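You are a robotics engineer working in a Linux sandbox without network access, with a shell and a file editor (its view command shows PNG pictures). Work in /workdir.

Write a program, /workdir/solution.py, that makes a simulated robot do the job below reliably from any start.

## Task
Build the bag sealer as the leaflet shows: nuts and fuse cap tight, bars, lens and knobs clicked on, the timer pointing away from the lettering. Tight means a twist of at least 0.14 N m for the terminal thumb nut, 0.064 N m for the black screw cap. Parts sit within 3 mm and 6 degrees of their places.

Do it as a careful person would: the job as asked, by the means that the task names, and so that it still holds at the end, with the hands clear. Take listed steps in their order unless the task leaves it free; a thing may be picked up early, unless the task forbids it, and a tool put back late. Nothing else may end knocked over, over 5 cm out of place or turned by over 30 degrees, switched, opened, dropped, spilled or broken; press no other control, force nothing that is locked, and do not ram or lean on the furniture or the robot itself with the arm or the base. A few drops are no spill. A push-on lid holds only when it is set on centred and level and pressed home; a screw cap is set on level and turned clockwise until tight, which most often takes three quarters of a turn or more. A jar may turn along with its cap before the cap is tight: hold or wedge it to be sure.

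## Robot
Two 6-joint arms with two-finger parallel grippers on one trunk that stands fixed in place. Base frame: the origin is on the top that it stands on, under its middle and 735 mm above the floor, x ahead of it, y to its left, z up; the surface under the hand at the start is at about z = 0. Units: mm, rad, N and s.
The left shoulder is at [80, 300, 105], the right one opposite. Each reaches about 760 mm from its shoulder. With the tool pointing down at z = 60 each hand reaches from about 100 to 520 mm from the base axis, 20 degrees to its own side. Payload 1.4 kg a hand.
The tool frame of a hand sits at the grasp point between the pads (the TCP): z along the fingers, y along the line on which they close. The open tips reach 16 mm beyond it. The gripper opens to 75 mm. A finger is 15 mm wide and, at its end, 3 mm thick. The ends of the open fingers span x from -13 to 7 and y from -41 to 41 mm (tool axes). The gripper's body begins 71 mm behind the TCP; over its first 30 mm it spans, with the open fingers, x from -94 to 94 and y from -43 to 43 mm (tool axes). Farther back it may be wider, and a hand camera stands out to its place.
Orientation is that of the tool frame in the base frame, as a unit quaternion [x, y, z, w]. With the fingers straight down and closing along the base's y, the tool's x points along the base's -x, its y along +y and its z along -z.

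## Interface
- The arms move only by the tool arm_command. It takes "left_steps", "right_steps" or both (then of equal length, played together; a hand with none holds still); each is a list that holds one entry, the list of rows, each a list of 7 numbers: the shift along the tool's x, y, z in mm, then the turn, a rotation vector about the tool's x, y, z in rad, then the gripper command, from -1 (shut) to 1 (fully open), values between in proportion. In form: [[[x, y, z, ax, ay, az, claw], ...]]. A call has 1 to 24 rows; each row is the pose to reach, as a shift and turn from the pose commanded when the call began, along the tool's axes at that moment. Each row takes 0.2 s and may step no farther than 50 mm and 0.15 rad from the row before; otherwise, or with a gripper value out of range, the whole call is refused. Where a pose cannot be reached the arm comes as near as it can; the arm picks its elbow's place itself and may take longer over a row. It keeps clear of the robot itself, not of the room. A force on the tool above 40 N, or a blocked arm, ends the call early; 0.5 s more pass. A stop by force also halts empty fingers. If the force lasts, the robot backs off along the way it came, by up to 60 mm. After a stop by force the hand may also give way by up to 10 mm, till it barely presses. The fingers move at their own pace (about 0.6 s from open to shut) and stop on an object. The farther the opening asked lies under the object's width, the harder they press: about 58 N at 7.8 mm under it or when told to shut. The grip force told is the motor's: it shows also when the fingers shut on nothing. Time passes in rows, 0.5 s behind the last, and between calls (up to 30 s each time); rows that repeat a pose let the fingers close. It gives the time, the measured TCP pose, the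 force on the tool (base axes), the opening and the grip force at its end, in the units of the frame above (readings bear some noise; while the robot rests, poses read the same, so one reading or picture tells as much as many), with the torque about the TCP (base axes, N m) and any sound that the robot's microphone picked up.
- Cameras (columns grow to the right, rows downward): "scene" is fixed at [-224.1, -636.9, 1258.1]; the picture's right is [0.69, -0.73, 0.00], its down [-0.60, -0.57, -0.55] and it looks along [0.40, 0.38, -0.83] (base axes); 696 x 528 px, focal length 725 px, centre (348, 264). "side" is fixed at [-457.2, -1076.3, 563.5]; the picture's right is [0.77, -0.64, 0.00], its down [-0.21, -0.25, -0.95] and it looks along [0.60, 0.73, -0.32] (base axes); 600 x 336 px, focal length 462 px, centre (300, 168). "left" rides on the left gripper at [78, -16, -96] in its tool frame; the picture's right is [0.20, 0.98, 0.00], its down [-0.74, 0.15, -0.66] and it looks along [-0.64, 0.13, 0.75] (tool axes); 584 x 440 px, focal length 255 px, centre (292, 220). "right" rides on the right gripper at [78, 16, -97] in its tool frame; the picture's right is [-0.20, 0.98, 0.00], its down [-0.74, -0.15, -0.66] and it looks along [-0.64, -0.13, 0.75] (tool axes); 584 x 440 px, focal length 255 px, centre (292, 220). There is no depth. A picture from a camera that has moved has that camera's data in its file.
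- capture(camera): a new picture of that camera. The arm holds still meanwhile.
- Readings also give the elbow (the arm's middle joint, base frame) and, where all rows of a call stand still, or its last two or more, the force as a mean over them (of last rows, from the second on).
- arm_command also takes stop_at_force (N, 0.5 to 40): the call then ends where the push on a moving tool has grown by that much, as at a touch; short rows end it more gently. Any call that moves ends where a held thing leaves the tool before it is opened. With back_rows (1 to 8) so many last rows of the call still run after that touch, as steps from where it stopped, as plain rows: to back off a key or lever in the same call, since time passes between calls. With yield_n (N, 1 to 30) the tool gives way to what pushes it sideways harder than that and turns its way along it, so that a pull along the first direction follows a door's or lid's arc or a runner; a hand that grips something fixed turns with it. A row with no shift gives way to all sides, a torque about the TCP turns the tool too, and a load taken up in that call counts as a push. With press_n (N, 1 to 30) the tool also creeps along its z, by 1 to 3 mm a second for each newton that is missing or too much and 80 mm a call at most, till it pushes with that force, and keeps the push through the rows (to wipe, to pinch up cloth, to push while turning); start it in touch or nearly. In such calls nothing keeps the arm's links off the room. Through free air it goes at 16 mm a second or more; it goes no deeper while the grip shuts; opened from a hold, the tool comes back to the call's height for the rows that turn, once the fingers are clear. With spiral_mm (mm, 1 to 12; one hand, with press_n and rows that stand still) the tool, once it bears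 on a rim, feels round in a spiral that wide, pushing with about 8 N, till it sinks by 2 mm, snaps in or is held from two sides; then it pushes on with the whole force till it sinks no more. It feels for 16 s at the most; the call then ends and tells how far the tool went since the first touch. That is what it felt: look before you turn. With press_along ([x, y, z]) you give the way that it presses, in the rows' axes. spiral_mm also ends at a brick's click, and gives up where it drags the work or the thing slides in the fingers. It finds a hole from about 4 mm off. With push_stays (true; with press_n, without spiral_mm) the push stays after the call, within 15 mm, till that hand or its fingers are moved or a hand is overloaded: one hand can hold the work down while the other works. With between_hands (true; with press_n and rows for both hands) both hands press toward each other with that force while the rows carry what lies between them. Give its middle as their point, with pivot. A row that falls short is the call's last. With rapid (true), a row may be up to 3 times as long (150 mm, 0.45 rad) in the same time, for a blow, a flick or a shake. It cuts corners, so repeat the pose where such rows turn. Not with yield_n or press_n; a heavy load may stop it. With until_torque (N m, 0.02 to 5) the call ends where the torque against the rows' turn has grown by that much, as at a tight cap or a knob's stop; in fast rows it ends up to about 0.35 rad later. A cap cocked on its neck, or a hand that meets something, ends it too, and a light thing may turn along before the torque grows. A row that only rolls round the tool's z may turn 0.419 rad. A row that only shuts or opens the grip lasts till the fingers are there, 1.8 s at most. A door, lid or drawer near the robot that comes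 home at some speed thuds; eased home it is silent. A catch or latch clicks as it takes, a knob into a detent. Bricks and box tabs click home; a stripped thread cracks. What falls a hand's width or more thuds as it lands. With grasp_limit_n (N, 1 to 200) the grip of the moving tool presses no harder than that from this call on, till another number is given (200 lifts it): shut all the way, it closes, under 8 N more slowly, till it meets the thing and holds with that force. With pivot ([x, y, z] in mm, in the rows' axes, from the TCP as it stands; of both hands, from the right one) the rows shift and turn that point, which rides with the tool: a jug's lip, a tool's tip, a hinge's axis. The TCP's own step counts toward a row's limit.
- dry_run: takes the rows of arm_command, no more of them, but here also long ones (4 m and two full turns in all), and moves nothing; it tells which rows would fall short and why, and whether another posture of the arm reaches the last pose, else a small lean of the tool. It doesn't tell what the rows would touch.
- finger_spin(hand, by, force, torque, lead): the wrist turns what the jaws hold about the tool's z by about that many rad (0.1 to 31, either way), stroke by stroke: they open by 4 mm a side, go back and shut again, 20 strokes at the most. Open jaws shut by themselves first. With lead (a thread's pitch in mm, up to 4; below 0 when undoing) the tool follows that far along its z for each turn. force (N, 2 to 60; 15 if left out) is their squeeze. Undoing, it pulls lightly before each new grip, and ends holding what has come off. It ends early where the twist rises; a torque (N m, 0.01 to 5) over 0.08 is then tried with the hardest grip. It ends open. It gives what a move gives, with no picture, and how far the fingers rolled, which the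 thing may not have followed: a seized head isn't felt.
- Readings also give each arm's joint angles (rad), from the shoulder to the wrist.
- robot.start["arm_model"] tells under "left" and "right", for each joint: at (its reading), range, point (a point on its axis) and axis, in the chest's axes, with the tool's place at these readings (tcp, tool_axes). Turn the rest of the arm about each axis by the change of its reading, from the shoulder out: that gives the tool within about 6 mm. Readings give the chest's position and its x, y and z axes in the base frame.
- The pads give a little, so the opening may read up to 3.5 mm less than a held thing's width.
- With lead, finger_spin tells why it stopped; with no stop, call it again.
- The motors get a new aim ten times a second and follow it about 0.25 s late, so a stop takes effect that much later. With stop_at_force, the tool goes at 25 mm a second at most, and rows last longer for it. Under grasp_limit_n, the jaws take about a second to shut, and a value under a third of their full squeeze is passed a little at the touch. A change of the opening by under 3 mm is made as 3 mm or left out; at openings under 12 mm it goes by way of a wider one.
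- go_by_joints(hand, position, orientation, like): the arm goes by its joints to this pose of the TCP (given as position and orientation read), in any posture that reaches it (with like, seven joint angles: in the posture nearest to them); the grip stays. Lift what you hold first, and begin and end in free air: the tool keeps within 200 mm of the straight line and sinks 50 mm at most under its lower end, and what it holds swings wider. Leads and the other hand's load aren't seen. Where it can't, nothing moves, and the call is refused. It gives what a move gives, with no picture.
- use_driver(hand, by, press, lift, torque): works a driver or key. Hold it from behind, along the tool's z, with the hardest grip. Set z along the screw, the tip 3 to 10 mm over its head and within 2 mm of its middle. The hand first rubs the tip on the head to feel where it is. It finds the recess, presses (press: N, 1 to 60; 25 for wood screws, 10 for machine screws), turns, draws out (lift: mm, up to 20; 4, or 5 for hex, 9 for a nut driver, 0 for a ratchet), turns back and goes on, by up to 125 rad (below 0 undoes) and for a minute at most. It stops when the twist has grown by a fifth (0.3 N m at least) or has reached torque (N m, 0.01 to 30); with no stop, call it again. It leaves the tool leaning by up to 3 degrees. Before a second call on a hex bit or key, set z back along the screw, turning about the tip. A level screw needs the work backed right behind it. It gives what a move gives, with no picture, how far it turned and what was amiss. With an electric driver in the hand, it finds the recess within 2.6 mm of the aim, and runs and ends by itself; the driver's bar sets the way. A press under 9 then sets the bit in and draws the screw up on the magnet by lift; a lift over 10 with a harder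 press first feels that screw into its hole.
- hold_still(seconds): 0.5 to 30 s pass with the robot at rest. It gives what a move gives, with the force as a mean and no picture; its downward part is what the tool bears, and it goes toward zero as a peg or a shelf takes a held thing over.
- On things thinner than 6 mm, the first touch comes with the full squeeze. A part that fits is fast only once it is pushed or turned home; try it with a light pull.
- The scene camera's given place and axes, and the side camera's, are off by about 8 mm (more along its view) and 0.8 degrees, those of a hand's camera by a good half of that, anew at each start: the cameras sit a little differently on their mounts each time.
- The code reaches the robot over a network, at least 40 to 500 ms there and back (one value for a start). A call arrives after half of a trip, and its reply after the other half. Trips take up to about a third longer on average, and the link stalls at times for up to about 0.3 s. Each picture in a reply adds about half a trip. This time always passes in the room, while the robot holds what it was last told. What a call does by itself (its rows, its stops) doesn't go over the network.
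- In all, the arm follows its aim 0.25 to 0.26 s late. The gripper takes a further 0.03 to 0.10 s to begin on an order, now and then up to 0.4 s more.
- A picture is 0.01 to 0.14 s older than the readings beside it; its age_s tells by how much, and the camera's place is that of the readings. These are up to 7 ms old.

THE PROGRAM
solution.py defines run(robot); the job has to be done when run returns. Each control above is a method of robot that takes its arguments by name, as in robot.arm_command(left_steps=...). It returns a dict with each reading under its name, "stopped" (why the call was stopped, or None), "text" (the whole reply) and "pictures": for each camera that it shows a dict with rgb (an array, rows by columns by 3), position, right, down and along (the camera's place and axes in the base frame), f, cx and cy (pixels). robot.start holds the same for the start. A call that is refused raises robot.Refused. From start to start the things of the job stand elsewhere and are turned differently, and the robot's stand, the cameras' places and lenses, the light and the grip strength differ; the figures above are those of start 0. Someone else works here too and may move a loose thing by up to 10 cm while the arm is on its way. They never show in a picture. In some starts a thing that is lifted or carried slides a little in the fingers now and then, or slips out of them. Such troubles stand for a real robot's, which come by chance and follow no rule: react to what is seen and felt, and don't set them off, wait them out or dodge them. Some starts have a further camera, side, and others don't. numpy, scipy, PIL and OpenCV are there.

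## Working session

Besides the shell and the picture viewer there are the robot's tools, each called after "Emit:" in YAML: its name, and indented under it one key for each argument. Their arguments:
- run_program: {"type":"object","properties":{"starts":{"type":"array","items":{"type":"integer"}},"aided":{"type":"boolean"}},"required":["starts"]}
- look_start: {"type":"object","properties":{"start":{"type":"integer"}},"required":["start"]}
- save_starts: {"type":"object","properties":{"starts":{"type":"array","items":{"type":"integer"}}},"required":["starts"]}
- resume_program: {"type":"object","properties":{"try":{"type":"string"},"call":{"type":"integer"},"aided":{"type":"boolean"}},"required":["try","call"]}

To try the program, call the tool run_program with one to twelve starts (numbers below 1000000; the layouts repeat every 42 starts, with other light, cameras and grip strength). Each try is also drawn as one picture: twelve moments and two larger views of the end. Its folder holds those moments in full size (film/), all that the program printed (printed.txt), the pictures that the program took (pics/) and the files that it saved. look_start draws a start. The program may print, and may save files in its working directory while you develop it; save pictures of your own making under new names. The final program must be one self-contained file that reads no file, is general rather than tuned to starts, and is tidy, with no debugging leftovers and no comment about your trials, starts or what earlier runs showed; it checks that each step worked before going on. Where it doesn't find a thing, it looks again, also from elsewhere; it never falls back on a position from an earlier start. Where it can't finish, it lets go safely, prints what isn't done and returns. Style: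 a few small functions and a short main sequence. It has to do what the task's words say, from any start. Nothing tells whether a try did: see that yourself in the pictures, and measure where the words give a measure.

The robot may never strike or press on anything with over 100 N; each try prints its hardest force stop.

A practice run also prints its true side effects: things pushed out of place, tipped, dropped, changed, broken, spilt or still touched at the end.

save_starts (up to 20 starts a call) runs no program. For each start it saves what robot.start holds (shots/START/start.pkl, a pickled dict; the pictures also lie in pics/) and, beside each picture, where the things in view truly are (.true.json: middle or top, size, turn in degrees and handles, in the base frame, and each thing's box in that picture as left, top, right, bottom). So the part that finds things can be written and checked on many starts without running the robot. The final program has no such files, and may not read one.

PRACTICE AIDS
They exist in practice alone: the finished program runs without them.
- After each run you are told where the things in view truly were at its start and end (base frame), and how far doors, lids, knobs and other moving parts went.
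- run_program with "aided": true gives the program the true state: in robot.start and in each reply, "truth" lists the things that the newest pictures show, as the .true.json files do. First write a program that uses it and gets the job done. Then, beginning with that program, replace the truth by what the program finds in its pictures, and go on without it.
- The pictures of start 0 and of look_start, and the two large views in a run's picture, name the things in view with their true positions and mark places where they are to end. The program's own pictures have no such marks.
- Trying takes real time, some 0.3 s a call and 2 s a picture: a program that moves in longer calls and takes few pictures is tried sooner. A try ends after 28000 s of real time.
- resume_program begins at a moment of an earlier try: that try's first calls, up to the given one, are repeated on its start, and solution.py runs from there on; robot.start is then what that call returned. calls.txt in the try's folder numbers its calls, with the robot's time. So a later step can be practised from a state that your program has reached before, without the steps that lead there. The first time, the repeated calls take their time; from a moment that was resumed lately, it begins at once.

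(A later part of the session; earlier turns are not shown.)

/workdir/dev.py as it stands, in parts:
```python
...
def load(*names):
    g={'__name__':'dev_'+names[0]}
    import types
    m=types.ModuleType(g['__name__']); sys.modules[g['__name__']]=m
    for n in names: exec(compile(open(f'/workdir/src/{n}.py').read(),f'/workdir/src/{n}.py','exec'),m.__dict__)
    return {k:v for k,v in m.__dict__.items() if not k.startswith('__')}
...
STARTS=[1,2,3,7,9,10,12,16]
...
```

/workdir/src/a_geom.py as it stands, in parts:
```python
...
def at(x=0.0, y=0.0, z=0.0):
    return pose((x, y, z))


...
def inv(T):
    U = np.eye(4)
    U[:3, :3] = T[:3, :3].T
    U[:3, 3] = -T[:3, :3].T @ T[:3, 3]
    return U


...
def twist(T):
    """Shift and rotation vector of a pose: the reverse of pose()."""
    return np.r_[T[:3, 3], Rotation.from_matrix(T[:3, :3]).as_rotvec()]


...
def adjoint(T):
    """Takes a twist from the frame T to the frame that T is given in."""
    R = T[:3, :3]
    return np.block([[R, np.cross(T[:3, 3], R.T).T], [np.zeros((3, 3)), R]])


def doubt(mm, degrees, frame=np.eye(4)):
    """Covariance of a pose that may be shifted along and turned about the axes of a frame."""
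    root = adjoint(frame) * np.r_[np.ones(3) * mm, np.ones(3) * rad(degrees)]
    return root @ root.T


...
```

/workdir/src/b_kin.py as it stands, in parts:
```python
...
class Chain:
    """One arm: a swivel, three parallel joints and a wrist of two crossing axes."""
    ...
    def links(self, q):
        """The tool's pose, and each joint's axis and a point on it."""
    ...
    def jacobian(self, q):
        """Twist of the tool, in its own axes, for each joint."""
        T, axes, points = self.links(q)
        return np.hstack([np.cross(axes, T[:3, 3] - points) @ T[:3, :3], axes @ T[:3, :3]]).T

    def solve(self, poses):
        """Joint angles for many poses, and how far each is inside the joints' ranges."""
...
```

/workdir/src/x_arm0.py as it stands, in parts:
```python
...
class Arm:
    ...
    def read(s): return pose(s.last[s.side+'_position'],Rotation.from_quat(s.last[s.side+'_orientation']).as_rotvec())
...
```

```bash
cd /workdir && cat src/c_see.py src/d_models.py
```

```text
# ---------------------------------------------------------------- colours

TABLE = np.array([130.0, 106.0, 80.0])
# darkest tone, lightest tone and tolerance, under a light that shows the table top as TABLE
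TONES = np.array([
    [50, 40, 28, 200, 168, 130, 7],
    [10, 40, 46, 95, 185, 200, 11],
    [8, 8, 8, 70, 68, 68, 8],
    [30, 30, 28, 255, 255, 255, 16],
    [35, 28, 2, 245, 200, 40, 16],
    [110, 108, 100, 250, 248, 240, 8],
    [16, 24, 40, 100, 125, 170, 9],
    [65, 68, 68, 215, 225, 235, 7],
    [70, 42, 16, 215, 155, 80, 8],
    [100, 45, 15, 240, 150, 85, 14],
    [110, 48, 2, 245, 135, 25, 13],
    [80, 8, 8, 225, 50, 40, 14],
    [90, 84, 68, 240, 230, 205, 6]], np.float32)
WOOD, TEAL, BLACK, STEEL, BRASS, WHITE, BLUE, GREY, TAN, COPPER, ORANGE, RED, CREAM = range(len(TONES))


def mismatch(rgb, colour):
    """How far pixels are from a colour, in units of its tolerance."""
    tone = TONES[colour]
    span, rest = tone[..., 3:6] - tone[..., :3], rgb - tone[..., :3]
    share = np.clip((rest * span).sum(-1) / (span * span).sum(-1), 0, 1)
    return norm(rest - share[..., None] * span, axis=-1) / tone[..., 6] * 160 / (rgb.max(-1) + 40)


def likeness(rgb, colour):
    return 1 / (1 + (mismatch(rgb, colour) / 1.6) ** 4)


def table_tone(rgb):
    """The colour of the wood in a picture, if it shows enough of it."""
    pixels = rgb[::4, ::4].reshape(-1, 3).astype(float)
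    red, green, blue = np.log(pixels + 12).T
    wood = (abs(red - green - 0.24) < 0.14) & (abs(blue - green + 0.32) < 0.18)
    return [np.median(pixels[wood], 0)] if wood.mean() > 0.1 else []


# ---------------------------------------------------------------- fitting shapes to pictures

class View:
    """A picture, the pose of its camera, and the things that stand before the lens."""

    def __init__(self, picture, gain, T, near=()):
        self.rgb = cv2.GaussianBlur(picture["rgb"].astype(np.float32), (0, 0), 0.6) * gain.astype(np.float32)
        self.f, self.centre = picture["f"], np.array([picture["cx"], picture["cy"]]) - 0.5
        self.size = np.array(self.rgb.shape[1::-1]) * [1, 0.76]
        self.T, self.near = T, list(near)

    def pixels(self, points):
        """The pixels of points in the base frame, and whether the picture takes them in."""
        C = place(inv(self.T), points)
        uv = self.f * C[..., :2] / np.maximum(C[..., 2:], 5.0) + self.centre
        return uv, (C[..., 2] > 20) & (uv > 3).all(-1) & (uv < self.size - 4).all(-1)

    def colours(self, uv):
        uv = uv.astype(np.float32)
        return cv2.remap(self.rgb, uv[..., 0], uv[..., 1], cv2.INTER_LINEAR, borderMode=cv2.BORDER_REPLICATE)

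    def cast(self, things, points):
        """What the camera sees toward each point: how many mm beyond it, and in which colour."""
        eye = self.T[:3, 3]
        first, colour = np.full(len(points), np.inf), np.full(len(points), WOOD)
        for shape, T in things + [(shape, self.T @ U) for shape, U in self.near]:
            share, solid = shape.cast(place(inv(T), eye), place(inv(T), points))
            colour = np.where(share < first, shape.colours[solid], colour)
            first = np.minimum(first, share)
        return (first - 1) * norm(points - eye, axis=1), colour


def outline(view, shape, T, count):
    """Points on the edges of a shape that face the camera: their edges and places."""
    eye = inv(T)[:3] @ view.T[:, 3]
    a, b = shape.points[shape.ends.T]
    facing = ((eye - a)[:, None] * shape.normals).sum(2) > 0
    edge = np.flatnonzero((facing[:, 0] != facing[:, 1]) | (facing.all(1) & shape.crease))
    a, b = a[edge], b[edge]
    sight = (a + b) / 2 - eye
    length = view.f * norm(np.cross(b - a, sight), axis=1) / (sight * sight).sum(1)
    total = np.cumsum(length)
    spacing = max(1.5, total[-1] / count)
    marks = np.arange(spacing / 2, total[-1], spacing)
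    k = np.searchsorted(total, marks)
    points = place(T, a[k] + (b - a)[k] * ((total[k] - marks) / length[k])[:, None])
    shown = view.pixels(points)[1]
    return edge[k][shown], points[shown]


class Edges:
    """The visible edge points of a shape, and where across each the picture shows an edge of that kind."""

    def __init__(self, view, shape, T, others, reach, count):
        edge, points = outline(view, shape, T, count)
        sight = points - view.T[:3, 3]
        along = np.diff(shape.points[shape.ends[edge]], axis=1)[:, 0] @ T[:3, :3].T
        out = unit(np.cross(along, sight))
        out *= np.where((out * (shape.normals[edge].sum(1) @ T[:3, :3].T)).sum(1) < 0, -1, 1)[:, None]
        pixel = sight @ view.T[:3, 2:3] / view.f
        things = [(shape, T), *others]
        clear = view.cast(things, points)[0] > -0.7
        beyond, behind = view.cast(things, points + 1.5 * pixel * out)
        keep = clear & (beyond > -8)
        self.edge, self.points, pixel, out = edge[keep], points[keep], pixel[keep], out[keep]
        self.offset = self.weight = np.zeros((0, 1))
        across = out @ view.T[:3, :2]
        self.slope = out / pixel / norm(across, axis=1, keepdims=True)
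        if len(out):
            self.search(view, unit(across), shape.colours[shape.owner[self.edge]], behind[keep], reach)

    def search(self, view, across, inside, outside, reach):
        steps = np.arange(-reach - 2, reach + 2.1, 0.5)
        line = view.pixels(self.points)[0][:, None] + steps[:, None] * across[:, None]
        aside = (across[:, ::-1] * [1, -1])[:, None]
        rgb = sum(view.colours(line + k * aside) for k in (-0.8, 0, 0.8)) / 3
        change = norm(rgb[:, 2:] - rgb[:, :-2], axis=2)[:, 2:-2]
        before, here, after = change[:, :-2], change[:, 1:-1], change[:, 2:]
        offset = steps[4:-4] + 0.25 * (before - after) / np.minimum(before - 2 * here + after, -1e-6)
        strength = np.clip(here / (rgb[:, 4:-4].mean(2) + 25) / 0.12, 0, 1) ** 1.5 * ((here >= before) & (here > after))
        mirror = (inside == STEEL) & (outside != STEEL)
        wrong = mismatch(rgb, np.where(mirror, outside, inside)[:, None])
        inner, outer = wrong[:, :-8], wrong[:, 8:]
        inner, outer = np.where(mirror[:, None], (outer, inner), (inner, outer))
        border = np.clip(1.6 * (outer - inner) / (outer + 1), 0, 1)
        crease = 0.5 / (1 + (np.maximum(inner, outer) / 2.5) ** 4)
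        weight = strength * np.where((inside == outside)[:, None], crease, np.maximum(border, 0.2 * crease))
        best = np.argsort(-weight + 1e-3 * abs(steps[4:-4]), axis=1)[:, :8]
        self.offset, self.weight = np.take_along_axis(offset, best, 1), np.take_along_axis(weight, best, 1)

    def pull(self, shift, blur):
        """Where each point should lie, given its present shift in pixels, and how sure that is."""
        weight = self.weight * np.exp(-0.5 * (np.clip((self.offset - shift[:, None]) / blur, -9, 9)) ** 2)
        total = weight.sum(1)
        return (weight * self.offset).sum(1) / (total + 1e-12), total / (total + 0.2)


@dataclass
class Fit:
    T: np.ndarray
    cov: np.ndarray
    support: float
    points: int


def fit(shape, T, cov, views, others=(), slack=(0, 0), count=500):
    """The pose near T that lays a shape's edges on those of the pictures; each camera may be off by slack."""
    slacks = [doubt(*slack, inv(T) @ view.T) for view in views]
    steps, eye, blur = np.zeros((len(views), 6)), np.eye(6), None
    while True:
        poses = [moved(T, step) for step in steps]
        if blur is None:
            blur = min(20.0, max(1.0, image_doubt(shape, T, cov + slacks[0], views[0])))
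        edges = [Edges(view, shape, U, others, int(2.5 * blur) + 1, count) for view, U in zip(views, poses)]
        slopes = [np.c_[e.slope @ T[:3, :3], np.cross(e.points - U[:3, 3], e.slope) @ T[:3, :3]] for e, U in zip(edges, poses)]
        start, last = steps.copy(), blur < 1.5
        for blur in np.geomspace(blur, max(0.8, blur / 3), 7):
            terms, sure = [], []
            for e, J, step, base, S in zip(edges, slopes, steps, start, slacks):
                target, weight = e.pull(J @ (step - base), blur)
                sure.append(weight)
                weighted = J.T * weight / max(1.0, blur) ** 2
                terms.append(np.linalg.solve(eye + weighted @ J @ S, weighted @ np.c_[J, target + J @ base]))
            total = sum(terms)
            after = cov @ np.linalg.inv(eye + total[:, :6] @ cov)
            common = after @ total[:, 6]
            steps = np.array([common + S @ (term[:, 6] - term[:, :6] @ common) for term, S in zip(terms, slacks)])
        if last:
            sure = np.concatenate(sure)
            return Fit(moved(T, common), after, sure.sum() / (len(sure) + 5), len(sure))


def image_doubt(shape, T, cov, view):
    """By about how many pixels a pose's doubt moves the shape in a picture."""
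    points = shape.points[view.pixels(place(T, shape.points))[1]][::7]
    if not len(points):
        return 0.0
    values, vectors = np.linalg.eigh(cov)
    roots = (vectors * np.sqrt(np.abs(values))).T
    here = view.pixels(place(T, points))[0]
    shifts = np.array([view.pixels(place(moved(T, root), points))[0] - here for root in roots])
    return np.sqrt(np.median((shifts ** 2).sum((0, 2))) / 2)


# ---------------------------------------------------------------- the gripper and the things of the job

def fingers(gap, grow=0.0):
    """Two wedges, from sections: z, back x, offset of the pad, thickness."""
    sections = [(15.8 + grow, -4.5, 0, 2.6), (10.5, -9.7, 0, 3.9), (-8.5, -25.4, 0.65, 5.9), (-53, -68, 4.9, 20.1), (-61.5, -76, 5.15, 20.2)]
    shape = Shape([Solid([(x, side * (gap / 2 + y), z) for z, back, pad, thick in sections[k:k + 2]
                          for x, y in ((6 + grow, pad - grow), (6 + grow, pad + thick + grow),
                                       (back - grow, 0.77 * pad - grow), (back - grow, pad + 0.7 * thick + grow))], BLACK)
                   for side in (-1, 1) for k in range(4)])
    z = shape.points[shape.ends, 2]
    shape.crease &= (abs(z[:, 0] - z[:, 1]) > 1) | (z.max(1) < -61)
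    return shape


DECK = 62.0
SEAL, HINGE = at(68, 12, DECK), at(-150, 12, DECK + 30)
SPRING_PEG, HOLDER, LAMP, DIAL = at(-48, 12, DECK), at(-40, -37, DECK), at(12, -40, DECK), at(-98, -33, DECK)


def body_shape():
    """The sealer's body: x runs from the hinge to the seal, and the lettering faces -y."""
    solids = [box((-175, 175), (-54.85, 54.85), (3.1, DECK), TEAL, 4.1),
              lathe([(4.7, 0), (4.7, 14.2), (3.6, 17.7)], STEEL, SPRING_PEG),
              rod(10.9, 0, 5.2, BLACK, HOLDER), rod(7, 5.2, 19.2, BLACK, HOLDER),
              lathe([(4.4, 0), (4.4, 6), (3, 8.8)], CREAM, LAMP),
              rod(6, 0, 1.8, STEEL, DIAL), lathe([(2.85, 1.8), (2.85, 10.2), (2, 12.6)], STEEL, DIAL, 12)]
    for k in range(8):
        half = 1.0 if k else 1.6
        solids.append(box((16.1, 20.8), (-half, half), (0, 0.3), WHITE, frame=DIAL @ turn(Z, 90 - k * 270 / 7)))
    cheek = [(13.7 * np.cos(a), 13.7 * np.sin(a)) for a in np.linspace(0, np.pi, 11)] + [(-13.7, -30), (13.7, -30)]
    saddle = [(0, -30), (0, -17.1), (9.8, -7.1), (16.9, -7.1), (16.9, -30)]
    for half in (np.eye(4), turn(Z, 180)):
        seal, hinge = SEAL @ half, HINGE @ half
        solids += [box((-50, 50), (16.1, 26.5), (0, 1.4), STEEL, frame=seal),
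                   box((65.55, 68.45), (-10.3, 10.3), (0, 6.4), STEEL, frame=seal),
                   rod(6.9, 0, 15.7, BRASS, seal @ at(82)), rod(2.3, 15.7, 32.2, BRASS, seal @ at(82)),
                   Solid(place(hinge, [(x, y, z) for x, z in cheek for y in (13.75, 19.55)]), TEAL),
                   Solid(place(hinge, [(x, y, z) for x, z in saddle for y in (-13.6, 13.6)]), TEAL)]
        for side in (-1, 1):
            solids += [box((55.8, 65.55), (7.75 * side, 10.3 * side), (0, 6.4), STEEL, frame=seal),
                       lathe([(2.05, 1.4), (2.05, 9.3), (1.2, 11.2)], STEEL, seal @ at(36 * side, 18.8), 12)]
    return Shape(solids)
```

```bash
cd /workdir && cat src/x_dev.py src/x_arm0.py src/e1.py dev.py mont.py tmp/common.py tmp/crops.py tmp/cal1.py tmp/cams2.py tmp/lay.py
```

```text
def cam_pose(p):
    T=np.eye(4); T[:3,:3]=Rotation.from_matrix(np.array([p[k] for k in ("right","down","along")]).T).as_matrix(); T[:3,3]=p['position']; return T
def draw(view,items,scale=2,crop=None,others=(),count=3000,gain=1.0):
    """items: (shape,T); green = supported, red = not"""
    im=cv2.resize(np.clip(view.rgb*gain,0,255).astype(np.uint8),None,fx=scale,fy=scale,interpolation=cv2.INTER_CUBIC)
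    for shape,T in items:
        e=Edges(view,shape,T,list(others),3,count)
        if not len(e.points): continue
        w=e.pull(np.zeros(len(e.points)),.8)[1]
        for (u,v),k in zip(view.pixels(e.points)[0],w):
            x,y=int(round((u+.5)*scale-.5)),int(round((v+.5)*scale-.5)); im[y:y+1+(scale>3),x:x+1+(scale>3)]=(0,255,0) if k>.5 else (255,255,0) if k>.25 else (255,0,0)
    if crop is not None:
        x0,y0,x1,y1=[int(c*scale) for c in crop]
        im=np.pad(im,((900,900),(900,900),(0,0)))[y0+900:y1+900,x0+900:x1+900]
    return np.ascontiguousarray(im[::-1,::-1])
def around(view,point,w,h=None):
    u,v=view.pixels(np.array(point,float))[0]; h=h or w
    u=np.clip(u,0,584); v=np.clip(v,0,440)
    return (int(u-w),int(v-h),int(u+w),int(v+h))
def refine(build,par,free,obs,blurs,prior=2.0,count=1200,verbose=True,inner=8):
    """obs: list of dict(view,T,cov,others[,T0,key,args]); fits par[free] and each pose (prior cov about T0). Obs with the same key share the pose step."""
    n=len(free); p0=dict(par)
    for o in obs: o.setdefault('T0',o['T'].copy())
    for blur in blurs:
        cache={}; groups={}
        for i,o in enumerate(obs):
            a=o.get('args',())
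            if a not in cache:
                sh=build(par,*a); cache[a]=sh,np.array([(build({**par,k:par[k]+1e-3},*a).points-sh.points)/1e-3 for k in free]).reshape(n,len(sh.points),3)
            shape,dP=cache[a]; T=o['T']; e=Edges(o['view'],shape,T,o.get('others',[]),int(2.5*blur)+2,count)
            if len(e.points)<5: continue
            P=place(inv(T),e.points); S=e.slope@T[:3,:3]
            ia,ib=shape.ends[e.edge].T; s=(norm(P-shape.points[ia],axis=1)/norm(shape.points[ib]-shape.points[ia],axis=1))[:,None]
            groups.setdefault(o.get('key',('i',i)),[]).append((o,e,np.c_[((dP[:,ia]*(1-s)+dP[:,ib]*s)*S).sum(2).T,S,np.cross(P,S)]))
        x=np.zeros(n); y={k:np.zeros(6) for k in groups}
        for it in range(inner):
            H=np.eye(n)/prior**2; g=np.array([p0[k]-par[k] for k in free])/prior**2; back=[]; stat=[]
            for key,G in groups.items():
                A=np.zeros((n+6,n+6)); b=np.zeros(n+6)
                for o,e,J in G:
                    d=J@np.r_[x,y[key]]; r,w=e.pull(d,blur); W=w/max(1,blur)**2*o.get('weight',1)
                    A+=J.T@(J*W[:,None]); b+=J.T@(W*r); stat.append((w.mean(),np.sqrt((w*(r-d)**2).sum()/(w.sum()+1e-9)))); o['stat']=stat[-1]
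                L=np.linalg.inv(o['cov']+1e-10*np.eye(6)); A[n:,n:]+=L; b[n:]+=L@twist(inv(o['T'])@o['T0'])
                K=np.linalg.inv(A[n:,n:]); H+=A[:n,:n]-A[:n,n:]@K@A[n:,:n]; g+=b[:n]-A[:n,n:]@K@b[n:]; back.append((key,K,A[n:,:n],b[n:]))
            x=np.linalg.solve(H,g) if n else np.zeros(0)
            for key,K,B,b in back: y[key]=K@(b-B@x)
        for k,d in zip(free,x): par[k]+=d
        for key,G in groups.items():
            for o,e,J in G: o['T']=moved(o['T'],y[key])
    if verbose:
        print('support %.2f rms %.2f n %d'%(*np.mean(stat,0),len(stat)))
        if n: print(' '.join('%s=%.2f%s'%(k,par[k],'?' if s>.3 else '') for k,s in zip(free,np.sqrt(np.diag(np.linalg.inv(H))))))
    return par
import pickle,time
LOG=open('log.txt','w')
def log(*a): print(*a,file=LOG,flush=True)
def ori(p,pitch=0,yaw=0,roll=0):
    return pose(p)@turn(Z,yaw)@turn(Y,-pitch)@turn(Z,roll)@DOWN
class Arm:
    def __init__(s,robot,side):
        s.r=robot; s.side=side; s.last=robot.start; s.claw=1.0
        s.chain=Chain(robot.start['arm_model'][side],np.array(robot.start['chest position']))
        s.aim=s.read()
    def q(s): return np.array(s.last[s.side+'_joint angles'])[JOINTS]
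    def read(s): return pose(s.last[s.side+'_position'],Rotation.from_quat(s.last[s.side+'_orientation']).as_rotvec())
    def send(s,poses,**kw):
        for i in range(0,len(poses),24):
            rows=[[*map(float,twist(inv(s.aim)@T)),s.claw] for T in poses[i:i+24]]
            s.last=s.r.arm_command(**{s.side+'_steps':[rows]},**kw)
            s.aim=poses[i:i+24][-1]
            if s.last['stopped'] or 'out of reach' in s.last['text']:
                log('STOP',s.last['stopped'],[l for l in s.last['text'].split('\n') if 'reach' in l]); s.aim=s.read(); return False
        return True
    def go(s,T,hold=0):
        (q0,q1),room=s.chain.solve([s.aim,T])
        if room[1]<0.01: log('unreachable',np.round(T[:3,3]),room[1]); return False
        n=int(max(1,np.abs(q1-q0).sum()/0.13,norm(T[:3,3]-s.aim[:3,3])/35))+1
        return s.send([s.chain.forward(q0+(q1-q0)*k/n) for k in range(1,n+1)]+[T]*hold)
def run(robot):
    arms={s:Arm(robot,s) for s in('left','right')}; D=[]; truth={}
    def shot(A,T,tag):
        if A.go(T,hold=1):
            r=robot.capture(camera=A.side); p=dict(r['pictures'][A.side]); p['rgb']=cv2.imencode('.png',p['rgb'])[1]
            for t in r['truth']: truth[(t['name'],tuple(np.round(np.array(t['centre'][:2])/4)))]=t
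            D.append(dict(tag=tag,side=A.side,pic=p,read=A.read(),q=A.q(),aim=A.aim,truth=r['truth'],force=A.last[A.side+'_wrist_force']))
    def polar(s,az,r,z,pitch,roll=0):
        k=1 if s=='left' else -1; a=rad(az*k)
        return ori([60+r*np.cos(a),300*k+r*np.sin(a),z],pitch,az*k,roll*k)
    for s,A in arms.items():
        for v in [(0,340,175,9),(0,430,150,13),(25,430,150,13),(40,340,175,9),(15,340,175,9),(35,230,175,5),(30,180,165,3,100),(-10,230,175,5),(-30,180,165,3,-100),(-55,230,175,5),(-70,330,175,9),(-45,340,175,9),(-30,430,150,13),(-15,340,175,9),(20,300,175,9)]:
            shot(A,polar(s,*v),'survey')
    T=list(truth.values()); b=[t for t in T if t['name']=='sealer body'][0]; B=at(*b['centre'][:2])@turn(Z,b['yaw'])
    rng=np.random.default_rng(int(b['centre'][0]))
    for s,A in arms.items():
        k=1 if s=='left' else -1; base=np.array([60,300*k]); n=0
        def near(p,roll,pitches=(0,10,20)):
            d=p[:2]-base; az=np.degrees(np.arctan2(d[1],d[0]))
            for pitch in pitches:
                U=ori(p,pitch,az,roll)
                if A.chain.solve(U)[1][0]>.06: return U
        for x in np.array([-150,-150,-100,-60,-20,30,70,110,150,150]):
            p=place(B,[x,rng.uniform(-25,35),0])+[0,0,150 if x<-40 else 135]; U=near(p,rng.uniform(-90,90))
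            if U is not None: shot(A,U,'body')
        A.go(polar(s,-10,300,175,9))
        for t in T:
            c=np.array(t['centre'])
            if 'tray' in t['name'] or 'body' in t['name'] or (c[1]-b['centre'][1])*k<0 or norm(c[:2]-base)<140: continue
            if 'arm' in t['name']: continue
            z=140 if abs(place(inv(B),c)[0])<265 and abs(place(inv(B),c)[1])<140 else 75
            Us=[near(np.r_[c[:2],z],roll) for roll in (-55,55)]
            if any(U is None for U in Us): continue
            A.go(at(0,0,max(0,135-z))@near(np.r_[c[:2],z],-55,(20,)))
            for U in Us: shot(A,U,t['name'])
            A.go(at(0,0,max(0,135-z))@near(np.r_[c[:2],z],55,(20,)))
        a=[t for t in T if t['name']=='sealer arm'][0]; U=at(*a['centre'][:2])@turn(Z,a['yaw'])
        for x,roll in ((-140,-60),(-110,30),(0,0),(110,-30),(130,50)):
            V=near(place(U,[x,-15,125]),roll,(0,10,20,30))
            if V is not None: shot(A,V,'sealer arm')
        A.go(polar(s,-20,330,175,9)); A.go(polar(s,20,300,175,9))
    pickle.dump(dict(views=D,truth=list(truth.values()),model=robot.start['arm_model']),open('data.pkl','wb'))
import sys, json, pickle, glob, os
import numpy as np, cv2
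from PIL import Image
from mont import mont
def load(*names):
    g={'__name__':'dev_'+names[0]}
    import types
    m=types.ModuleType(g['__name__']); sys.modules[g['__name__']]=m
    for n in names: exec(compile(open(f'/workdir/src/{n}.py').read(),f'/workdir/src/{n}.py','exec'),m.__dict__)
    return {k:v for k,v in m.__dict__.items() if not k.startswith('__')}
def pic(path):
    j=json.load(open(path[:-4]+'.json')); j['rgb']=np.array(Image.open(path).convert('RGB')); return j
STARTS=[1,2,3,7,9,10,12,16]
def data(s,run='014'):
    D=pickle.load(open(f'/workdir/runs/{run}_start{s}/data.pkl','rb'))
    for v in D['views']: v['pic']['rgb']=cv2.imdecode(v['pic']['rgb'],1)
    return D
import sys
from PIL import Image, ImageDraw
def mont(files,cols,out='/workdir/tmp/m.png',rot=0,scale=1.0,crop=None):
    ims=[Image.open(f).convert('RGB') if isinstance(f,str) else Image.fromarray(f) for f in files]
    if crop: ims=[i.crop(crop) for i in ims]
    if rot: ims=[i.rotate(rot,expand=True) for i in ims]
    if scale!=1: ims=[i.resize((int(i.width*scale),int(i.height*scale)),Image.LANCZOS) for i in ims]
    w=max(i.width for i in ims);h=max(i.height for i in ims)
    W=Image.new('RGB',(w*cols,h*((len(ims)+cols-1)//cols)))
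    for k,i in enumerate(ims):
        if isinstance(files[k],str): ImageDraw.Draw(i).text((3,3),files[k].split('/')[-1][:-4],fill=(255,255,0))
        W.paste(i,((k%cols)*w,(k//cols)*h))
    W.save(out)
if __name__=='__main__':
    import argparse
    a=argparse.ArgumentParser(); a.add_argument('f',nargs='+'); a.add_argument('-c',type=int,default=3); a.add_argument('-r',type=int,default=0); a.add_argument('-s',type=float,default=1); a.add_argument('-k',type=int,nargs=4)
    a=a.parse_args(); mont(a.f,a.c,rot=a.r,scale=a.s,crop=a.k)
import sys; sys.path.insert(0,'/workdir')
from dev import *
globals().update(load('a_geom','b_kin','c_see','d_models','x_dev'))
OPEN=fingers(75); MASK=fingers(75,.7)
def views_of(s,run='014'):
    D=data(s,run); V=[]; D['mount']={}
    for side in('left','right'):
        R=[(i,v) for i,v in enumerate(D['views']) if v['side']==side]
        gain=TABLE/np.median(sum([table_tone(v['pic']['rgb']) for i,v in R],[]),0)
        M=inv(R[0][1]['read'])@cam_pose(R[0][1]['pic']); M=moved(M,np.mean([twist(inv(M)@inv(v['read'])@cam_pose(v['pic'])) for i,v in R],0))
        F=fit(OPEN,np.eye(4),doubt((2.5,2.9,6),.4,M),[View(v['pic'],gain,M) for i,v in R[:12:3]]); mount=inv(F.T)@M; D['mount'][side]=mount
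        for i,v in R:
            tool=cam_pose(v['pic'])@inv(M); w=View(v['pic'],gain,tool@mount,[(MASK,inv(mount))]); w.rec=v; w.side=side; w.i=i; w.s=s; w.tool=tool; w.mount=mount; V.append(w)
    V.sort(key=lambda w:w.i)
    return V,D
def true_pose(D,name,k=0):
    b=[t for t in D['truth'] if t['name']==name][k]; return at(*b['centre'][:2])@turn(Z,b['yaw'])
import sys; sys.path.insert(0,'/workdir')
from dev import *
def crops(name,starts,half,scale,maxn=24):
    out=[]
    for s in starts:
        D=data(s)
        for i,v in enumerate(D['views']):
            if v['tag']!=name: continue
            p=v['pic']; best=None
            for t in v['truth']:
                if t['name']!=name: continue
                d=np.array(t['centre'])-p['position']; z=d@p['along']
                u=p['cx']+p['f']*(d@p['right'])/z; w=p['cy']+p['f']*(d@p['down'])/z
                dist=np.linalg.norm(np.array(t['centre'][:2])-v['read'][:2,3])
                if best is None or dist<best[0]: best=(dist,u,w,t)
            if best is None: continue
            u,w=int(best[1]),int(best[2])
            im=np.pad(p['rgb'],((200,200),(200,200),(0,0)))[w+200-half[1]:w+200+half[1],u+200-half[0]:u+200+half[0]]
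            im=cv2.resize(np.ascontiguousarray(im[::-1,::-1]),None,fx=scale,fy=scale,interpolation=cv2.INTER_CUBIC)
            cv2.putText(im,'%d/%d'%(s,i),(2,12),0,.45,(255,255,0))
            out.append(im)
    return out[:maxn]
if __name__=='__main__':
    ims=[]
    for n in ['red hinge pin','black push knob','black screw cap','orange lamp lens','white timer knob','fuse','terminal thumb nut','return spring']:
        ims+=crops(n,[1,9,10,12],(50,50),2.2,8)
    mont(ims,8)
exec(open('/workdir/tmp/common.py').read())
np.set_printoptions(suppress=True,linewidth=200)
R=[r for r in pickle.load(open('tmp/cams2.pkl','rb')) if r['support']>.6 and r['points']>300]
for s,side in ((1,'left'),(9,'left'),(9,'right'),(12,'right')):
    print(s,side)
    for r in R:
        if (r['s'],r['side'])!=(s,side): continue
        ch=Chain(r['model'],np.array([0,0,105.])); true=r['B']@inv(r['seen'])@inv(r['mount'])
        (q0,q1,qa),_=ch.solve([r['read'],true,r['aim']])
        print(r['i'],np.round(r['q'],2),'read-q',np.round((q0-r['q'])*1e3),'true-read',np.round((q1-q0)*1e3),'aim-q',np.round((qa-q0)*1e3),'%.2f'%r['support'])
exec(open('/workdir/tmp/common.py').read())
C=pickle.load(open('tmp/cams1.pkl','rb')); sh=body_shape(); R=[]
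for s in STARTS:
    V,D=views_of(s); B=true_pose(D,'sealer body')
    for v in V:
        if (s,v.i) not in C: continue
        T=v.T@inv(C[s,v.i][0])@at(0,0,-3.1)
        F=fit(sh,T,doubt(2,1,inv(T)@v.tool),[v],count=900)
        prev=V[v.i-1].rec
        R.append(dict(s=s,side=v.side,i=v.i,q=v.rec['q'],read=v.tool,mount=v.mount,seen=inv(v.T)@F.T,cov=F.cov,support=F.support,points=F.points,B=B,model=D['model'][v.side],aim=v.rec['aim'],force=v.rec['force']))
pickle.dump(R,open('tmp/cams2.pkl','wb'))
import json,glob,sys
import numpy as np
def things(s):
    T={}
    for f in glob.glob(f'/workdir/shots/{s}/pics/*.true.json'):
        for t in json.load(open(f))['things']:
            T[(t['name'],tuple(t['centre']))]=t
    return list(T.values())
if __name__=='__main__':
    by={}
    for s in list(range(42))+[42,43,44,84]:
        for t in things(s): by.setdefault(t['name'],[]).append((s,t))
    for n,L in by.items():
        L2=[(s,t) for s,t in L if s<42]
        C=np.array([t['centre'] for s,t in L2])
        print(n,len(L2),L2[0][1]['size'],'x',C[:,0].min(),C[:,0].max(),'y',C[:,1].min(),C[:,1].max())
        print('    tilted:',[(s,t['tilt'],int(t['centre'][2])) for s,t in L2 if t['tilt']>2])
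        if n in('sealer body','sealer arm','white insulator bar','heating strip','brown non-stick cover'): print('    yaw',[int(t['yaw']) for s,t in L2])
        if n in('return spring','glass fuse','black screw cap') or 'fuse' in n: print('    z',[int(t['centre'][2]) for s,t in L2 if t['tilt']<=2])
    for s in (0,42,84): print([(t['centre'],t['yaw']) for t in things(s) if t['name'] in('sealer body','return spring','orange lamp lens')])
```

View /workdir/start0/pics/000_scene.png

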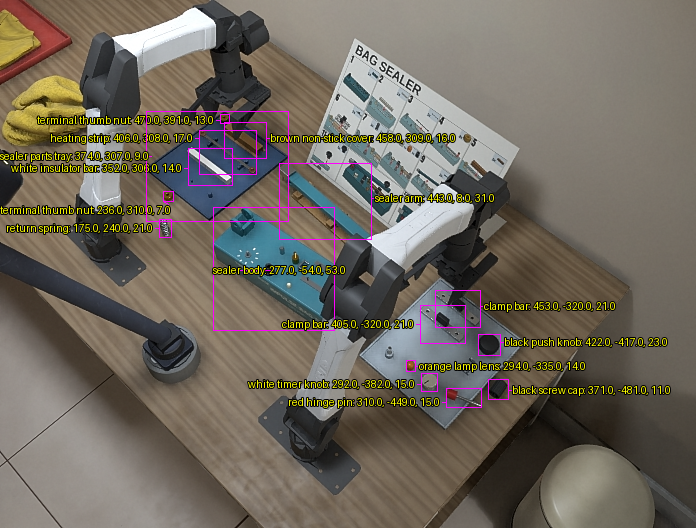

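```bash
cd /workdir && cat > tmp/cal2.py <<'EOF'
exec(open('/workdir/tmp/common.py').read())
np.set_printoptions(suppress=True,linewidth=200,precision=2)
R=[r for r in pickle.load(open('tmp/cams2.pkl','rb')) if r['support']>.6 and r['points']>300]
print(len(R))
def design(r,mode):
    ch=Chain(r['model'],np.array([0,0,105.])); q=r['q']; J=ch.jacobian(q); T,axes,pts=ch.links(q)
    cols=[J]
    sd=[.03]*6
    if 'sag' in mode:
        lever=np.cross(T[:3,3]-pts,[0,0,-1.]); lever=(lever*axes).sum(1)/300
        cols.append(J[:,1:4]*lever[1:4]); sd+=[.03]*3
    if 'gain' in mode:
        cols.append(J*(q-np.array([0,.4,1.3,1.4,1.57,0]))); sd+=[.02]*6
    if 'lash' in mode:
        qa=ch.solve([r['aim'],r['read']])[0]; cols.append(J*np.tanh((qa[0]-qa[1])/.004)); sd+=[.005]*6
    if 'base' in mode:
        cols.append(adjoint(inv(r['read'])@at(60,300*(1 if r['side']=='left' else -1),0))); sd+=[2]*3+[.01]*3
    if 'tool' in mode:
        cols.append(np.eye(6)); sd+=[2]*3+[.01]*3
    return np.hstack(cols),np.array(sd)
for mode in ['','sag','gain','lash','sag gain','sag lash','sag gain lash','sag base tool','sag gain lash base tool']:
    res=[]; P=[]
    for s in STARTS:
        for side in('left','right'):
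            G=[r for r in R if (r['s'],r['side'])==(s,side)]
            if len(G)<7: continue
            A=[];b=[];W=[];L=[]
            for r in G:
                true=r['B']@inv(r['seen'])@inv(r['mount']); e=twist(inv(r['read'])@true)
                Ad=adjoint(inv(true)@r['B']); C=Ad@r['cov']@Ad.T*4+doubt(.3,.1)
                D,sd=design(r,mode); D=np.c_[D,adjoint(inv(true)@r['B'])[:,[0,1,5]]]; sd=np.r_[sd,.4,.4,.005]
                A.append(D); b.append(e); W.append(np.linalg.inv(C))
            for k in range(len(G)):
                w=np.ones(len(G)); 
                for it in range(4):
                    w[k]=0
                    H=np.diag(1/sd**2)+sum(u*a.T@m@a for u,a,m in zip(w,A,W)); x=np.linalg.solve(H,sum(u*a.T@m@c for u,a,m,c in zip(w,A,W,b)))
                    w=np.array([1/(1+(c-a@x)@m@(c-a@x)/20) for a,m,c in zip(A,W,b)])
                res.append((b[k]-A[k]@x)*np.r_[1,1,1,57.3,57.3,57.3])
            P.append(x)
    res=np.array(res); print('%-28s'%mode,'loo med',np.median(abs(res),0)*1.48,'rms',res.std(0))
    if mode in('sag','sag gain lash'): print(np.array(P)[:,:-3]*1e3)
EOF
python3 tmp/cal2.py
```

```text
172
                             loo med [1.2  1.4  1.3  0.59 0.44 0.36] rms [1.33 1.44 3.05 0.64 0.8  0.39]
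sag                          loo med [0.99 1.23 1.22 0.47 0.31 0.37] rms [1.29 1.31 2.99 0.57 0.8  0.39]
[[-37.81  27.25 -24.94  54.98  -5.78  28.01  -6.43  18.84  23.97]
 [-16.47   2.35  23.51  29.38  15.84  34.53   6.35 -19.88  22.57]
 [ 32.49 -39.71  31.65 -45.1   26.14  21.49  22.05 -18.08  24.3 ]
 [ 24.72 -42.55  23.11 -48.93  -4.16 -68.98  25.41  -0.75  -3.16]
 [ 11.89 -23.48   2.99 -20.29   5.83   9.41  14.89   9.1    0.37]
 [-16.32 -28.77  24.27  -6.63 -38.84  55.98  18.75  -8.68  24.43]
 [ 15.39 -17.92  21.85 -15.89   4.25  -0.44  20.04 -16.62  23.28]
 [ -1.35  -0.8  -12.2    0.33  -3.7    2.1    5.16  24.58  -6.98]
 [  3.02  -2.96  -8.61   8.78  -0.47 -40.12  15.95   5.71  14.35]
 [ -9.39  20.14  -9.01  40.56  10.3    2.45   2.46 -13.83  14.99]
 [ 17.93 -40.72  18.61 -42.42  -3.6   54.7   18.06  21.93  23.28]
 [ 26.02  -1.42  -8.01   1.08  53.51   6.13   7.42   3.94   2.69]
 [-48.25   9.96  -6.36  44.45 -42.46  65.92   2.51   4.4   23.56]
 [-12.05  33.97 -34.57  47.69  21.32 -13.43  -7.7   19.07   9.21]
 [ -1.02  16.65 -29.86  22.51  31.76   3.04  -2.22  21.46  -6.02]
 [ 11.08  -3.27   0.2    8.69  34.57  34.98   5.    -4.05  17.8 ]]
gain                         loo med [1.11 1.16 1.2  0.5  0.35 0.33] rms [1.3  1.2  2.98 0.58 0.8  0.38]
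lash                         loo med [1.01 1.19 1.23 0.55 0.45 0.15] rms [1.31 1.37 3.07 0.63 0.79 0.25]
sag gain                     loo med [1.06 1.29 1.29 0.45 0.35 0.33] rms [1.28 1.24 3.01 0.57 0.81 0.38]
sag lash                     loo med [0.88 1.01 1.09 0.41 0.32 0.15] rms [1.24 1.27 2.98 0.57 0.8  0.24]
sag gain lash                loo med [0.85 0.92 1.2  0.43 0.32 0.19] rms [1.2  1.21 3.   0.58 0.8  0.28]
[[-25.05  22.7  -16.65  53.46  -2.88  26.17  -0.86   4.17  28.56 -10.16  -5.31  -3.53  -2.38  -3.53  -4.82  -2.9   -1.55  -3.26  -1.84  -1.72  -2.41]
 [-14.08  11.93  20.49  24.76  13.51  30.35  -2.81 -14.61   2.75  -3.3    4.98  -8.31  13.75   2.71   0.04  -3.13  -0.98  -0.21  -4.61   1.64  -3.71]
 [ 26.83 -11.12   9.86 -47.73  27.82  18.65  -6.17  12.83  14.39   7.03  23.88  -0.06  -0.25  -1.55  -0.07  -2.83   1.54  -0.53  -1.24  -1.99  -1.17]
 [ 12.96 -23.3   27.14 -45.48  -6.39 -72.59   7.71  -4.53  -6.28  13.2   20.08  -0.63   2.72   1.86  -7.29  -4.89  -0.55  -0.49   3.    -2.76   2.6 ]
 [  6.93 -15.06   6.39 -21.8    6.99   6.94   2.65  12.64   6.02   9.47  11.66  -3.41   3.66   1.86  -2.97  -2.56   0.86  -0.02  -1.02  -2.    -0.13]
 [-22.72 -15.86  12.1  -14.42 -35.96  50.07   1.51  19.53 -11.77   8.    13.89  -3.25  14.39  -0.32  -3.87  -3.83  -0.02   0.28  -2.33  -2.32  -0.26]
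 [ 11.52  -9.71   5.14 -17.81   2.27  -8.04  10.53  10.    15.13   3.85   9.21  -3.93   3.45  -2.35  -2.23  -2.4   -2.92  -0.32  -1.27  -1.5   -1.88]
 [  3.6   -9.2  -17.95   0.04  -0.54   0.39  12.56  29.15  -4.95  -3.18  -7.54   5.73 -10.32  -3.23  -2.57  -3.     0.25   0.45  -1.64  -4.21   1.04]
 [  8.08  -7.21 -20.16   6.33   2.24 -41.17  15.67  22.45  11.12  -2.44 -10.1   -2.02  18.84  -2.71   2.86  -3.14   2.68  -0.    -2.1   -1.69  -4.52]
 [ -3.92  23.33 -12.01  39.86  13.31  -1.66   1.78 -15.08   2.85  -6.43  -3.49  -5.25  -3.35  -8.15  -2.01  -2.84  -2.31  -2.65  -2.24  -5.91  -0.83]
 [  4.51 -24.7   17.74 -46.34   0.61  56.8   -2.63  31.15   2.96  14.23   9.81  -7.77  -6.28  -0.64  -6.22  -1.17   3.9    0.95   0.83  -3.78  -1.09]
 [ 27.96   1.11 -12.64   0.09  52.43   3.4    4.54  10.69  12.51  -2.6    0.6   -2.11   7.44  -1.23  -0.49  -2.99  -1.46  -0.9   -2.42  -2.21  -4.42]
 [-43.72   6.77 -11.35  42.76 -41.25  65.86   4.87  11.67  29.2   -4.   -10.49  -6.54  27.55   0.67   0.15  -3.25  -2.05  -2.18  -2.    -2.18  -4.17]
 [ -5.8   24.82 -29.49  55.94  17.18 -22.53   7.03  -4.14  44.89  -9.4   -5.97   8.76   0.91  -1.35  -0.32  -5.2   -0.89  -1.92  -2.73   1.59  -0.66]
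 [  9.29  17.56 -21.41  22.2   30.88   2.27   0.11   6.52   7.47 -10.31  -2.91   1.4   -3.81  -0.45   1.44  -2.95  -2.16  -1.38  -0.4   -0.94  -4.25]
 [ 14.02  -6.68   2.84  10.94  34.75  35.08  11.14 -14.44  29.98  -3.06  -5.78   1.1    5.27  -2.7   -0.75  -3.21  -0.78  -1.01  -2.4   -3.93  -2.33]]
sag base tool                loo med [0.87 0.94 0.79 0.24 0.2  0.34] rms [1.19 1.04 2.82 0.51 0.79 0.36]
sag gain lash base tool      loo med [0.61 0.67 0.56 0.21 0.19 0.13] rms [0.96 0.91 2.81 0.51 0.78 0.22]
```

```bash
cd /workdir && sed -i "s/^for mode in .*/for mode in ['sag lash','sag lash base','sag lash tool','lash tool','lash base','sag lash base tool']:/; s/if mode in('sag','sag gain lash')/if mode in('sag lash tool','sag lash base tool')/" tmp/cal2.py && python3 tmp/cal2.py
```

```text
172
sag lash                     loo med [0.88 1.01 1.09 0.41 0.32 0.15] rms [1.24 1.27 2.98 0.57 0.8  0.24]
sag lash base                loo med [0.56 0.66 0.52 0.22 0.19 0.12] rms [1.02 0.89 2.8  0.51 0.78 0.21]
sag lash tool                loo med [0.87 0.97 1.13 0.44 0.34 0.15] rms [1.23 1.25 2.98 0.56 0.81 0.24]
[[  -36.49    22.59   -14.58    43.23    -2.47    19.09    -2.28    11.11    35.1     -3.43    -2.      -3.68    -1.61    -5.18    -3.74  1361.12  -712.88 -1363.15    -1.5      5.7     -1.34]
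 [  -18.06     5.77    10.91    26.91    15.51    28.71     4.72    -7.79     8.04    -3.41    -1.19    -0.35    -3.02     0.57    -3.8    559.8    674.32   -65.74    -1.33     0.54     2.45]
 [   33.98   -35.62    15.82   -43.36    27.82    18.18    16.2      0.25    17.9     -2.77     1.92    -1.13    -1.5     -0.92    -0.97  -451.91    36.59   417.21    -0.14    -3.85    -2.06]
 [   23.23   -53.03    32.86   -38.92    -7.97   -59.68    31.8    -16.25    -5.96    -3.24    -0.97    -0.54     2.86    -1.6     -0.09 -1402.19  -631.53  1779.14     4.56     0.64    -5.94]
 [   14.39   -19.86     1.81   -13.55     9.6      7.6     10.83     6.65     9.95    -3.63     1.65     0.96     0.07    -1.64    -1.29  -502.17  -117.52   698.39     4.92    -3.93    -0.72]
 [  -13.78   -26.27    12.63    -6.76   -38.69    51.49    16.18     4.67     8.29    -3.72     0.68     0.81    -1.07    -1.61    -2.07   905.11   570.19   505.59     5.55     0.92     5.09]
 [   11.68   -21.86     6.11   -14.77    -0.84    -4.02    22.7      5.32    13.82    -2.81    -3.67    -1.29    -1.31    -1.92    -2.23  -930.93    13.19   172.65    -7.       1.19     0.43]
 [    0.03   -10.34   -13.66    -4.66     0.47    -0.53     7.19    36.15    -5.61    -4.24     0.21     0.32    -2.66    -2.41     0.33 -1464.63   644.29   323.38    -2.44     3.02    -0.77]
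 [    4.61    -6.09   -18.01     4.83    -0.75   -40.12    12.51    25.19    14.28    -3.24     1.33    -0.45    -2.29    -0.85    -3.12  -684.09   288.3    176.87    -0.65     4.81     4.14]
 [  -11.98    17.49    -7.47    34.64    12.84    -4.09     3.74    -9.39    17.69    -4.46    -1.52    -1.62    -2.46    -1.38    -1.38  -590.45  1394.95  -955.65    -1.91     0.59    -1.99]
 [   19.36   -45.89    14.13   -41.12    -0.25    55.83    13.41    35.26    16.23    -0.56     4.93     0.84     1.5     -2.13    -2.83 -1561.82  -373.53  1138.01    -1.11    -2.21    -5.79]
 [   24.12    -2.95   -14.2      2.44    49.13     2.73     7.23    12.11    14.93    -3.29    -1.58    -1.14    -1.93    -1.71    -4.26  -272.89  -225.03   510.05     3.83     0.09     0.55]
 [  -50.9      5.66   -30.44    41.96   -41.98    56.75     3.49    34.14    26.3     -3.58    -2.58    -3.75    -1.55    -1.8     -2.7   -452.82 -1663.67  1067.62    -0.34     7.69    -4.48]
 [  -16.52    28.89   -28.47    42.69     9.8    -20.64    -3.16    11.13    26.6     -4.69    -1.51    -2.35    -2.77     4.3     -1.83   550.71  -544.82  -915.86     6.97     8.06    -1.69]
 [   -2.66    12.29   -14.2     18.04    27.55    -0.9      0.24     7.22     7.12    -1.57    -2.71    -1.61    -0.44     2.27    -3.15  -394.23  -848.64   -64.16    -5.15     4.73     1.03]
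 [   11.46     1.69    -7.83    13.89    31.08    33.09     2.31    -1.04    14.41    -3.52    -1.44    -1.56    -0.6     -2.23    -2.68  -504.04  -839.36   760.38     2.55    -1.14     4.6 ]]
lash tool                    loo med [1.05 1.12 1.15 0.49 0.43 0.15] rms [1.29 1.41 3.   0.64 0.8  0.24]
lash base                    loo med [0.61 0.71 0.53 0.23 0.23 0.12] rms [1.03 0.92 2.78 0.52 0.77 0.2 ]
sag lash base tool           loo med [0.57 0.6  0.49 0.22 0.2  0.11] rms [0.94 0.86 2.8  0.51 0.78 0.2 ]
[[  -20.      14.51     5.48    50.15   -14.67    24.33     1.26     1.48    20.02    -2.91    -3.69    -3.11    -0.75    -1.42    -3.38  9648.31    35.17  -941.4      1.53   -17.64     1.91
    261.03   425.3   -362.77    -0.4     -3.1     -3.17]
 [  -11.94    -2.77     3.24    28.77     6.18    30.37     2.37     3.31     2.3     -3.27    -1.94    -0.62    -2.2      0.55    -4.13  4448.08 -2448.08  -472.04   -13.1     -6.74    -1.35
    641.03   578.     -95.9     -0.93     0.28     2.74]
 [   18.78     1.21     0.79   -43.31    19.88    15.16     6.49     1.67     8.69    -3.22    -0.06    -0.6     -1.25    -1.18    -0.65 -3617.38   488.66 -1071.56    -4.73   -17.06    -1.83
   -239.41   225.63  -455.75    -0.6     -2.97    -1.93]
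 [    0.48    -1.17     8.16   -41.63   -15.37   -69.73     7.71    -8.76    -7.61    -2.93    -1.18    -1.02     2.47    -1.34    -0.99 -6953.71   566.05  -465.08     1.54   -14.87    -0.02
   -218.48    12.73   997.03     6.73     0.74    -7.76]
 [    2.44     1.15     4.28   -16.95     1.01     2.52     7.14    -6.69    20.27    -3.28    -0.2     -0.17    -0.82    -1.24    -1.39 -2936.08   307.28  -443.27     1.83   -13.63    -0.58
   -229.23    22.3    189.53     1.14    -2.11    -0.3 ]
 [  -12.66    -3.01     1.15    -6.61   -40.79    48.84     9.08     4.27     3.93    -3.6     -0.63    -0.14    -1.24    -2.19    -1.96  -400.91 -3301.99  -445.62     3.1     -7.05    -1.53
    150.42   400.73   236.94     3.26     1.72     4.98]
 [   -1.78     5.62     3.48   -16.97    -9.39    -9.98     8.53     2.65    20.24    -3.3     -1.54    -0.69    -1.42    -0.92    -1.92 -1018.84  -320.13  -641.78     1.23   -20.41     0.24
   -275.49   308.99   369.15    -3.61     1.5      0.77]
 [   -5.93     5.12    -4.36    -6.28   -11.2      0.48     4.93    19.41    -4.56    -4.28     0.61     0.1     -1.8     -3.18    -0.38   351.14 -1197.68  -269.31    -0.56   -16.96    -0.49
  -1039.98   424.87  -176.54    -1.08     2.55    -0.42]
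 [    1.11    -3.63    -4.05    11.81    -6.78   -40.59     9.9      3.27    18.64    -3.66    -0.08    -0.46    -1.91    -1.37    -2.69  2120.34  -388.26 -1326.92     7.38   -11.16     0.14
   -824.57   611.68   435.29     0.21     1.54     3.84]
 [  -11.49    12.28    -0.23    32.41     4.64    -1.68     3.47    -2.47     6.32    -4.31    -2.04    -1.14    -0.61    -2.37    -1.18  2716.86  1105.84  -551.23    -1.52   -12.24    -1.58
   -993.83   734.9   -750.94    -0.29    -0.52    -1.  ]
 [    1.35     2.65    -2.09   -35.64   -13.65    43.88     6.49    14.93    18.88    -2.55     2.18     1.67     0.33    -0.73    -2.33 -4474.01  3080.27 -1701.81    -5.29   -21.02    -0.65
  -1150.24  -975.07   311.25    -2.      -0.36    -3.8 ]
 [   18.67     1.3     -2.21     2.94    46.18     3.22     5.51     0.54    16.02    -3.39    -1.58    -0.96    -1.77    -1.26    -4.05  1456.46  1450.1  -1399.89     0.27   -11.74     2.21
   -364.67  -542.13    38.01     0.77    -0.98     0.95]
 [  -25.34     3.9    -17.06    47.87   -47.98    59.67     3.29    21.25    20.52    -3.08    -0.92    -2.89    -1.57    -1.1     -2.67  9030.08  3851.78 -1847.93     3.95   -14.05     3.29
   -374.3  -1128.12   909.83     1.48     3.94    -5.39]
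 [  -13.9     10.59    -7.19    44.71     5.48   -18.01    -0.86    -0.34    32.82    -4.55    -1.76    -2.      -2.14     2.32    -2.11  3332.08  1511.64 -1235.11    -7.64    -5.47    -1.43
    471.95  -869.09  -946.83     6.28     4.43    -1.05]
 [   -1.49    -3.29     5.23    10.56    27.42     1.17     4.59     8.23     5.09    -3.32    -1.62    -1.43    -0.12    -2.61    -2.65  3633.15 -2877.37   451.53     2.78    -6.23     0.3
   -100.68  -609.3   -884.42    -2.61     3.1      0.54]
 [   11.79    -2.41    -2.74    17.33    29.25    34.03     4.33    -7.36    14.12    -3.44    -1.44    -1.1     -0.67    -2.2     -2.7   1998.04    60.13 -1634.52    -0.54    -2.87     1.83
   -606.25  -870.16   260.16     2.36    -1.89     4.74]]
```

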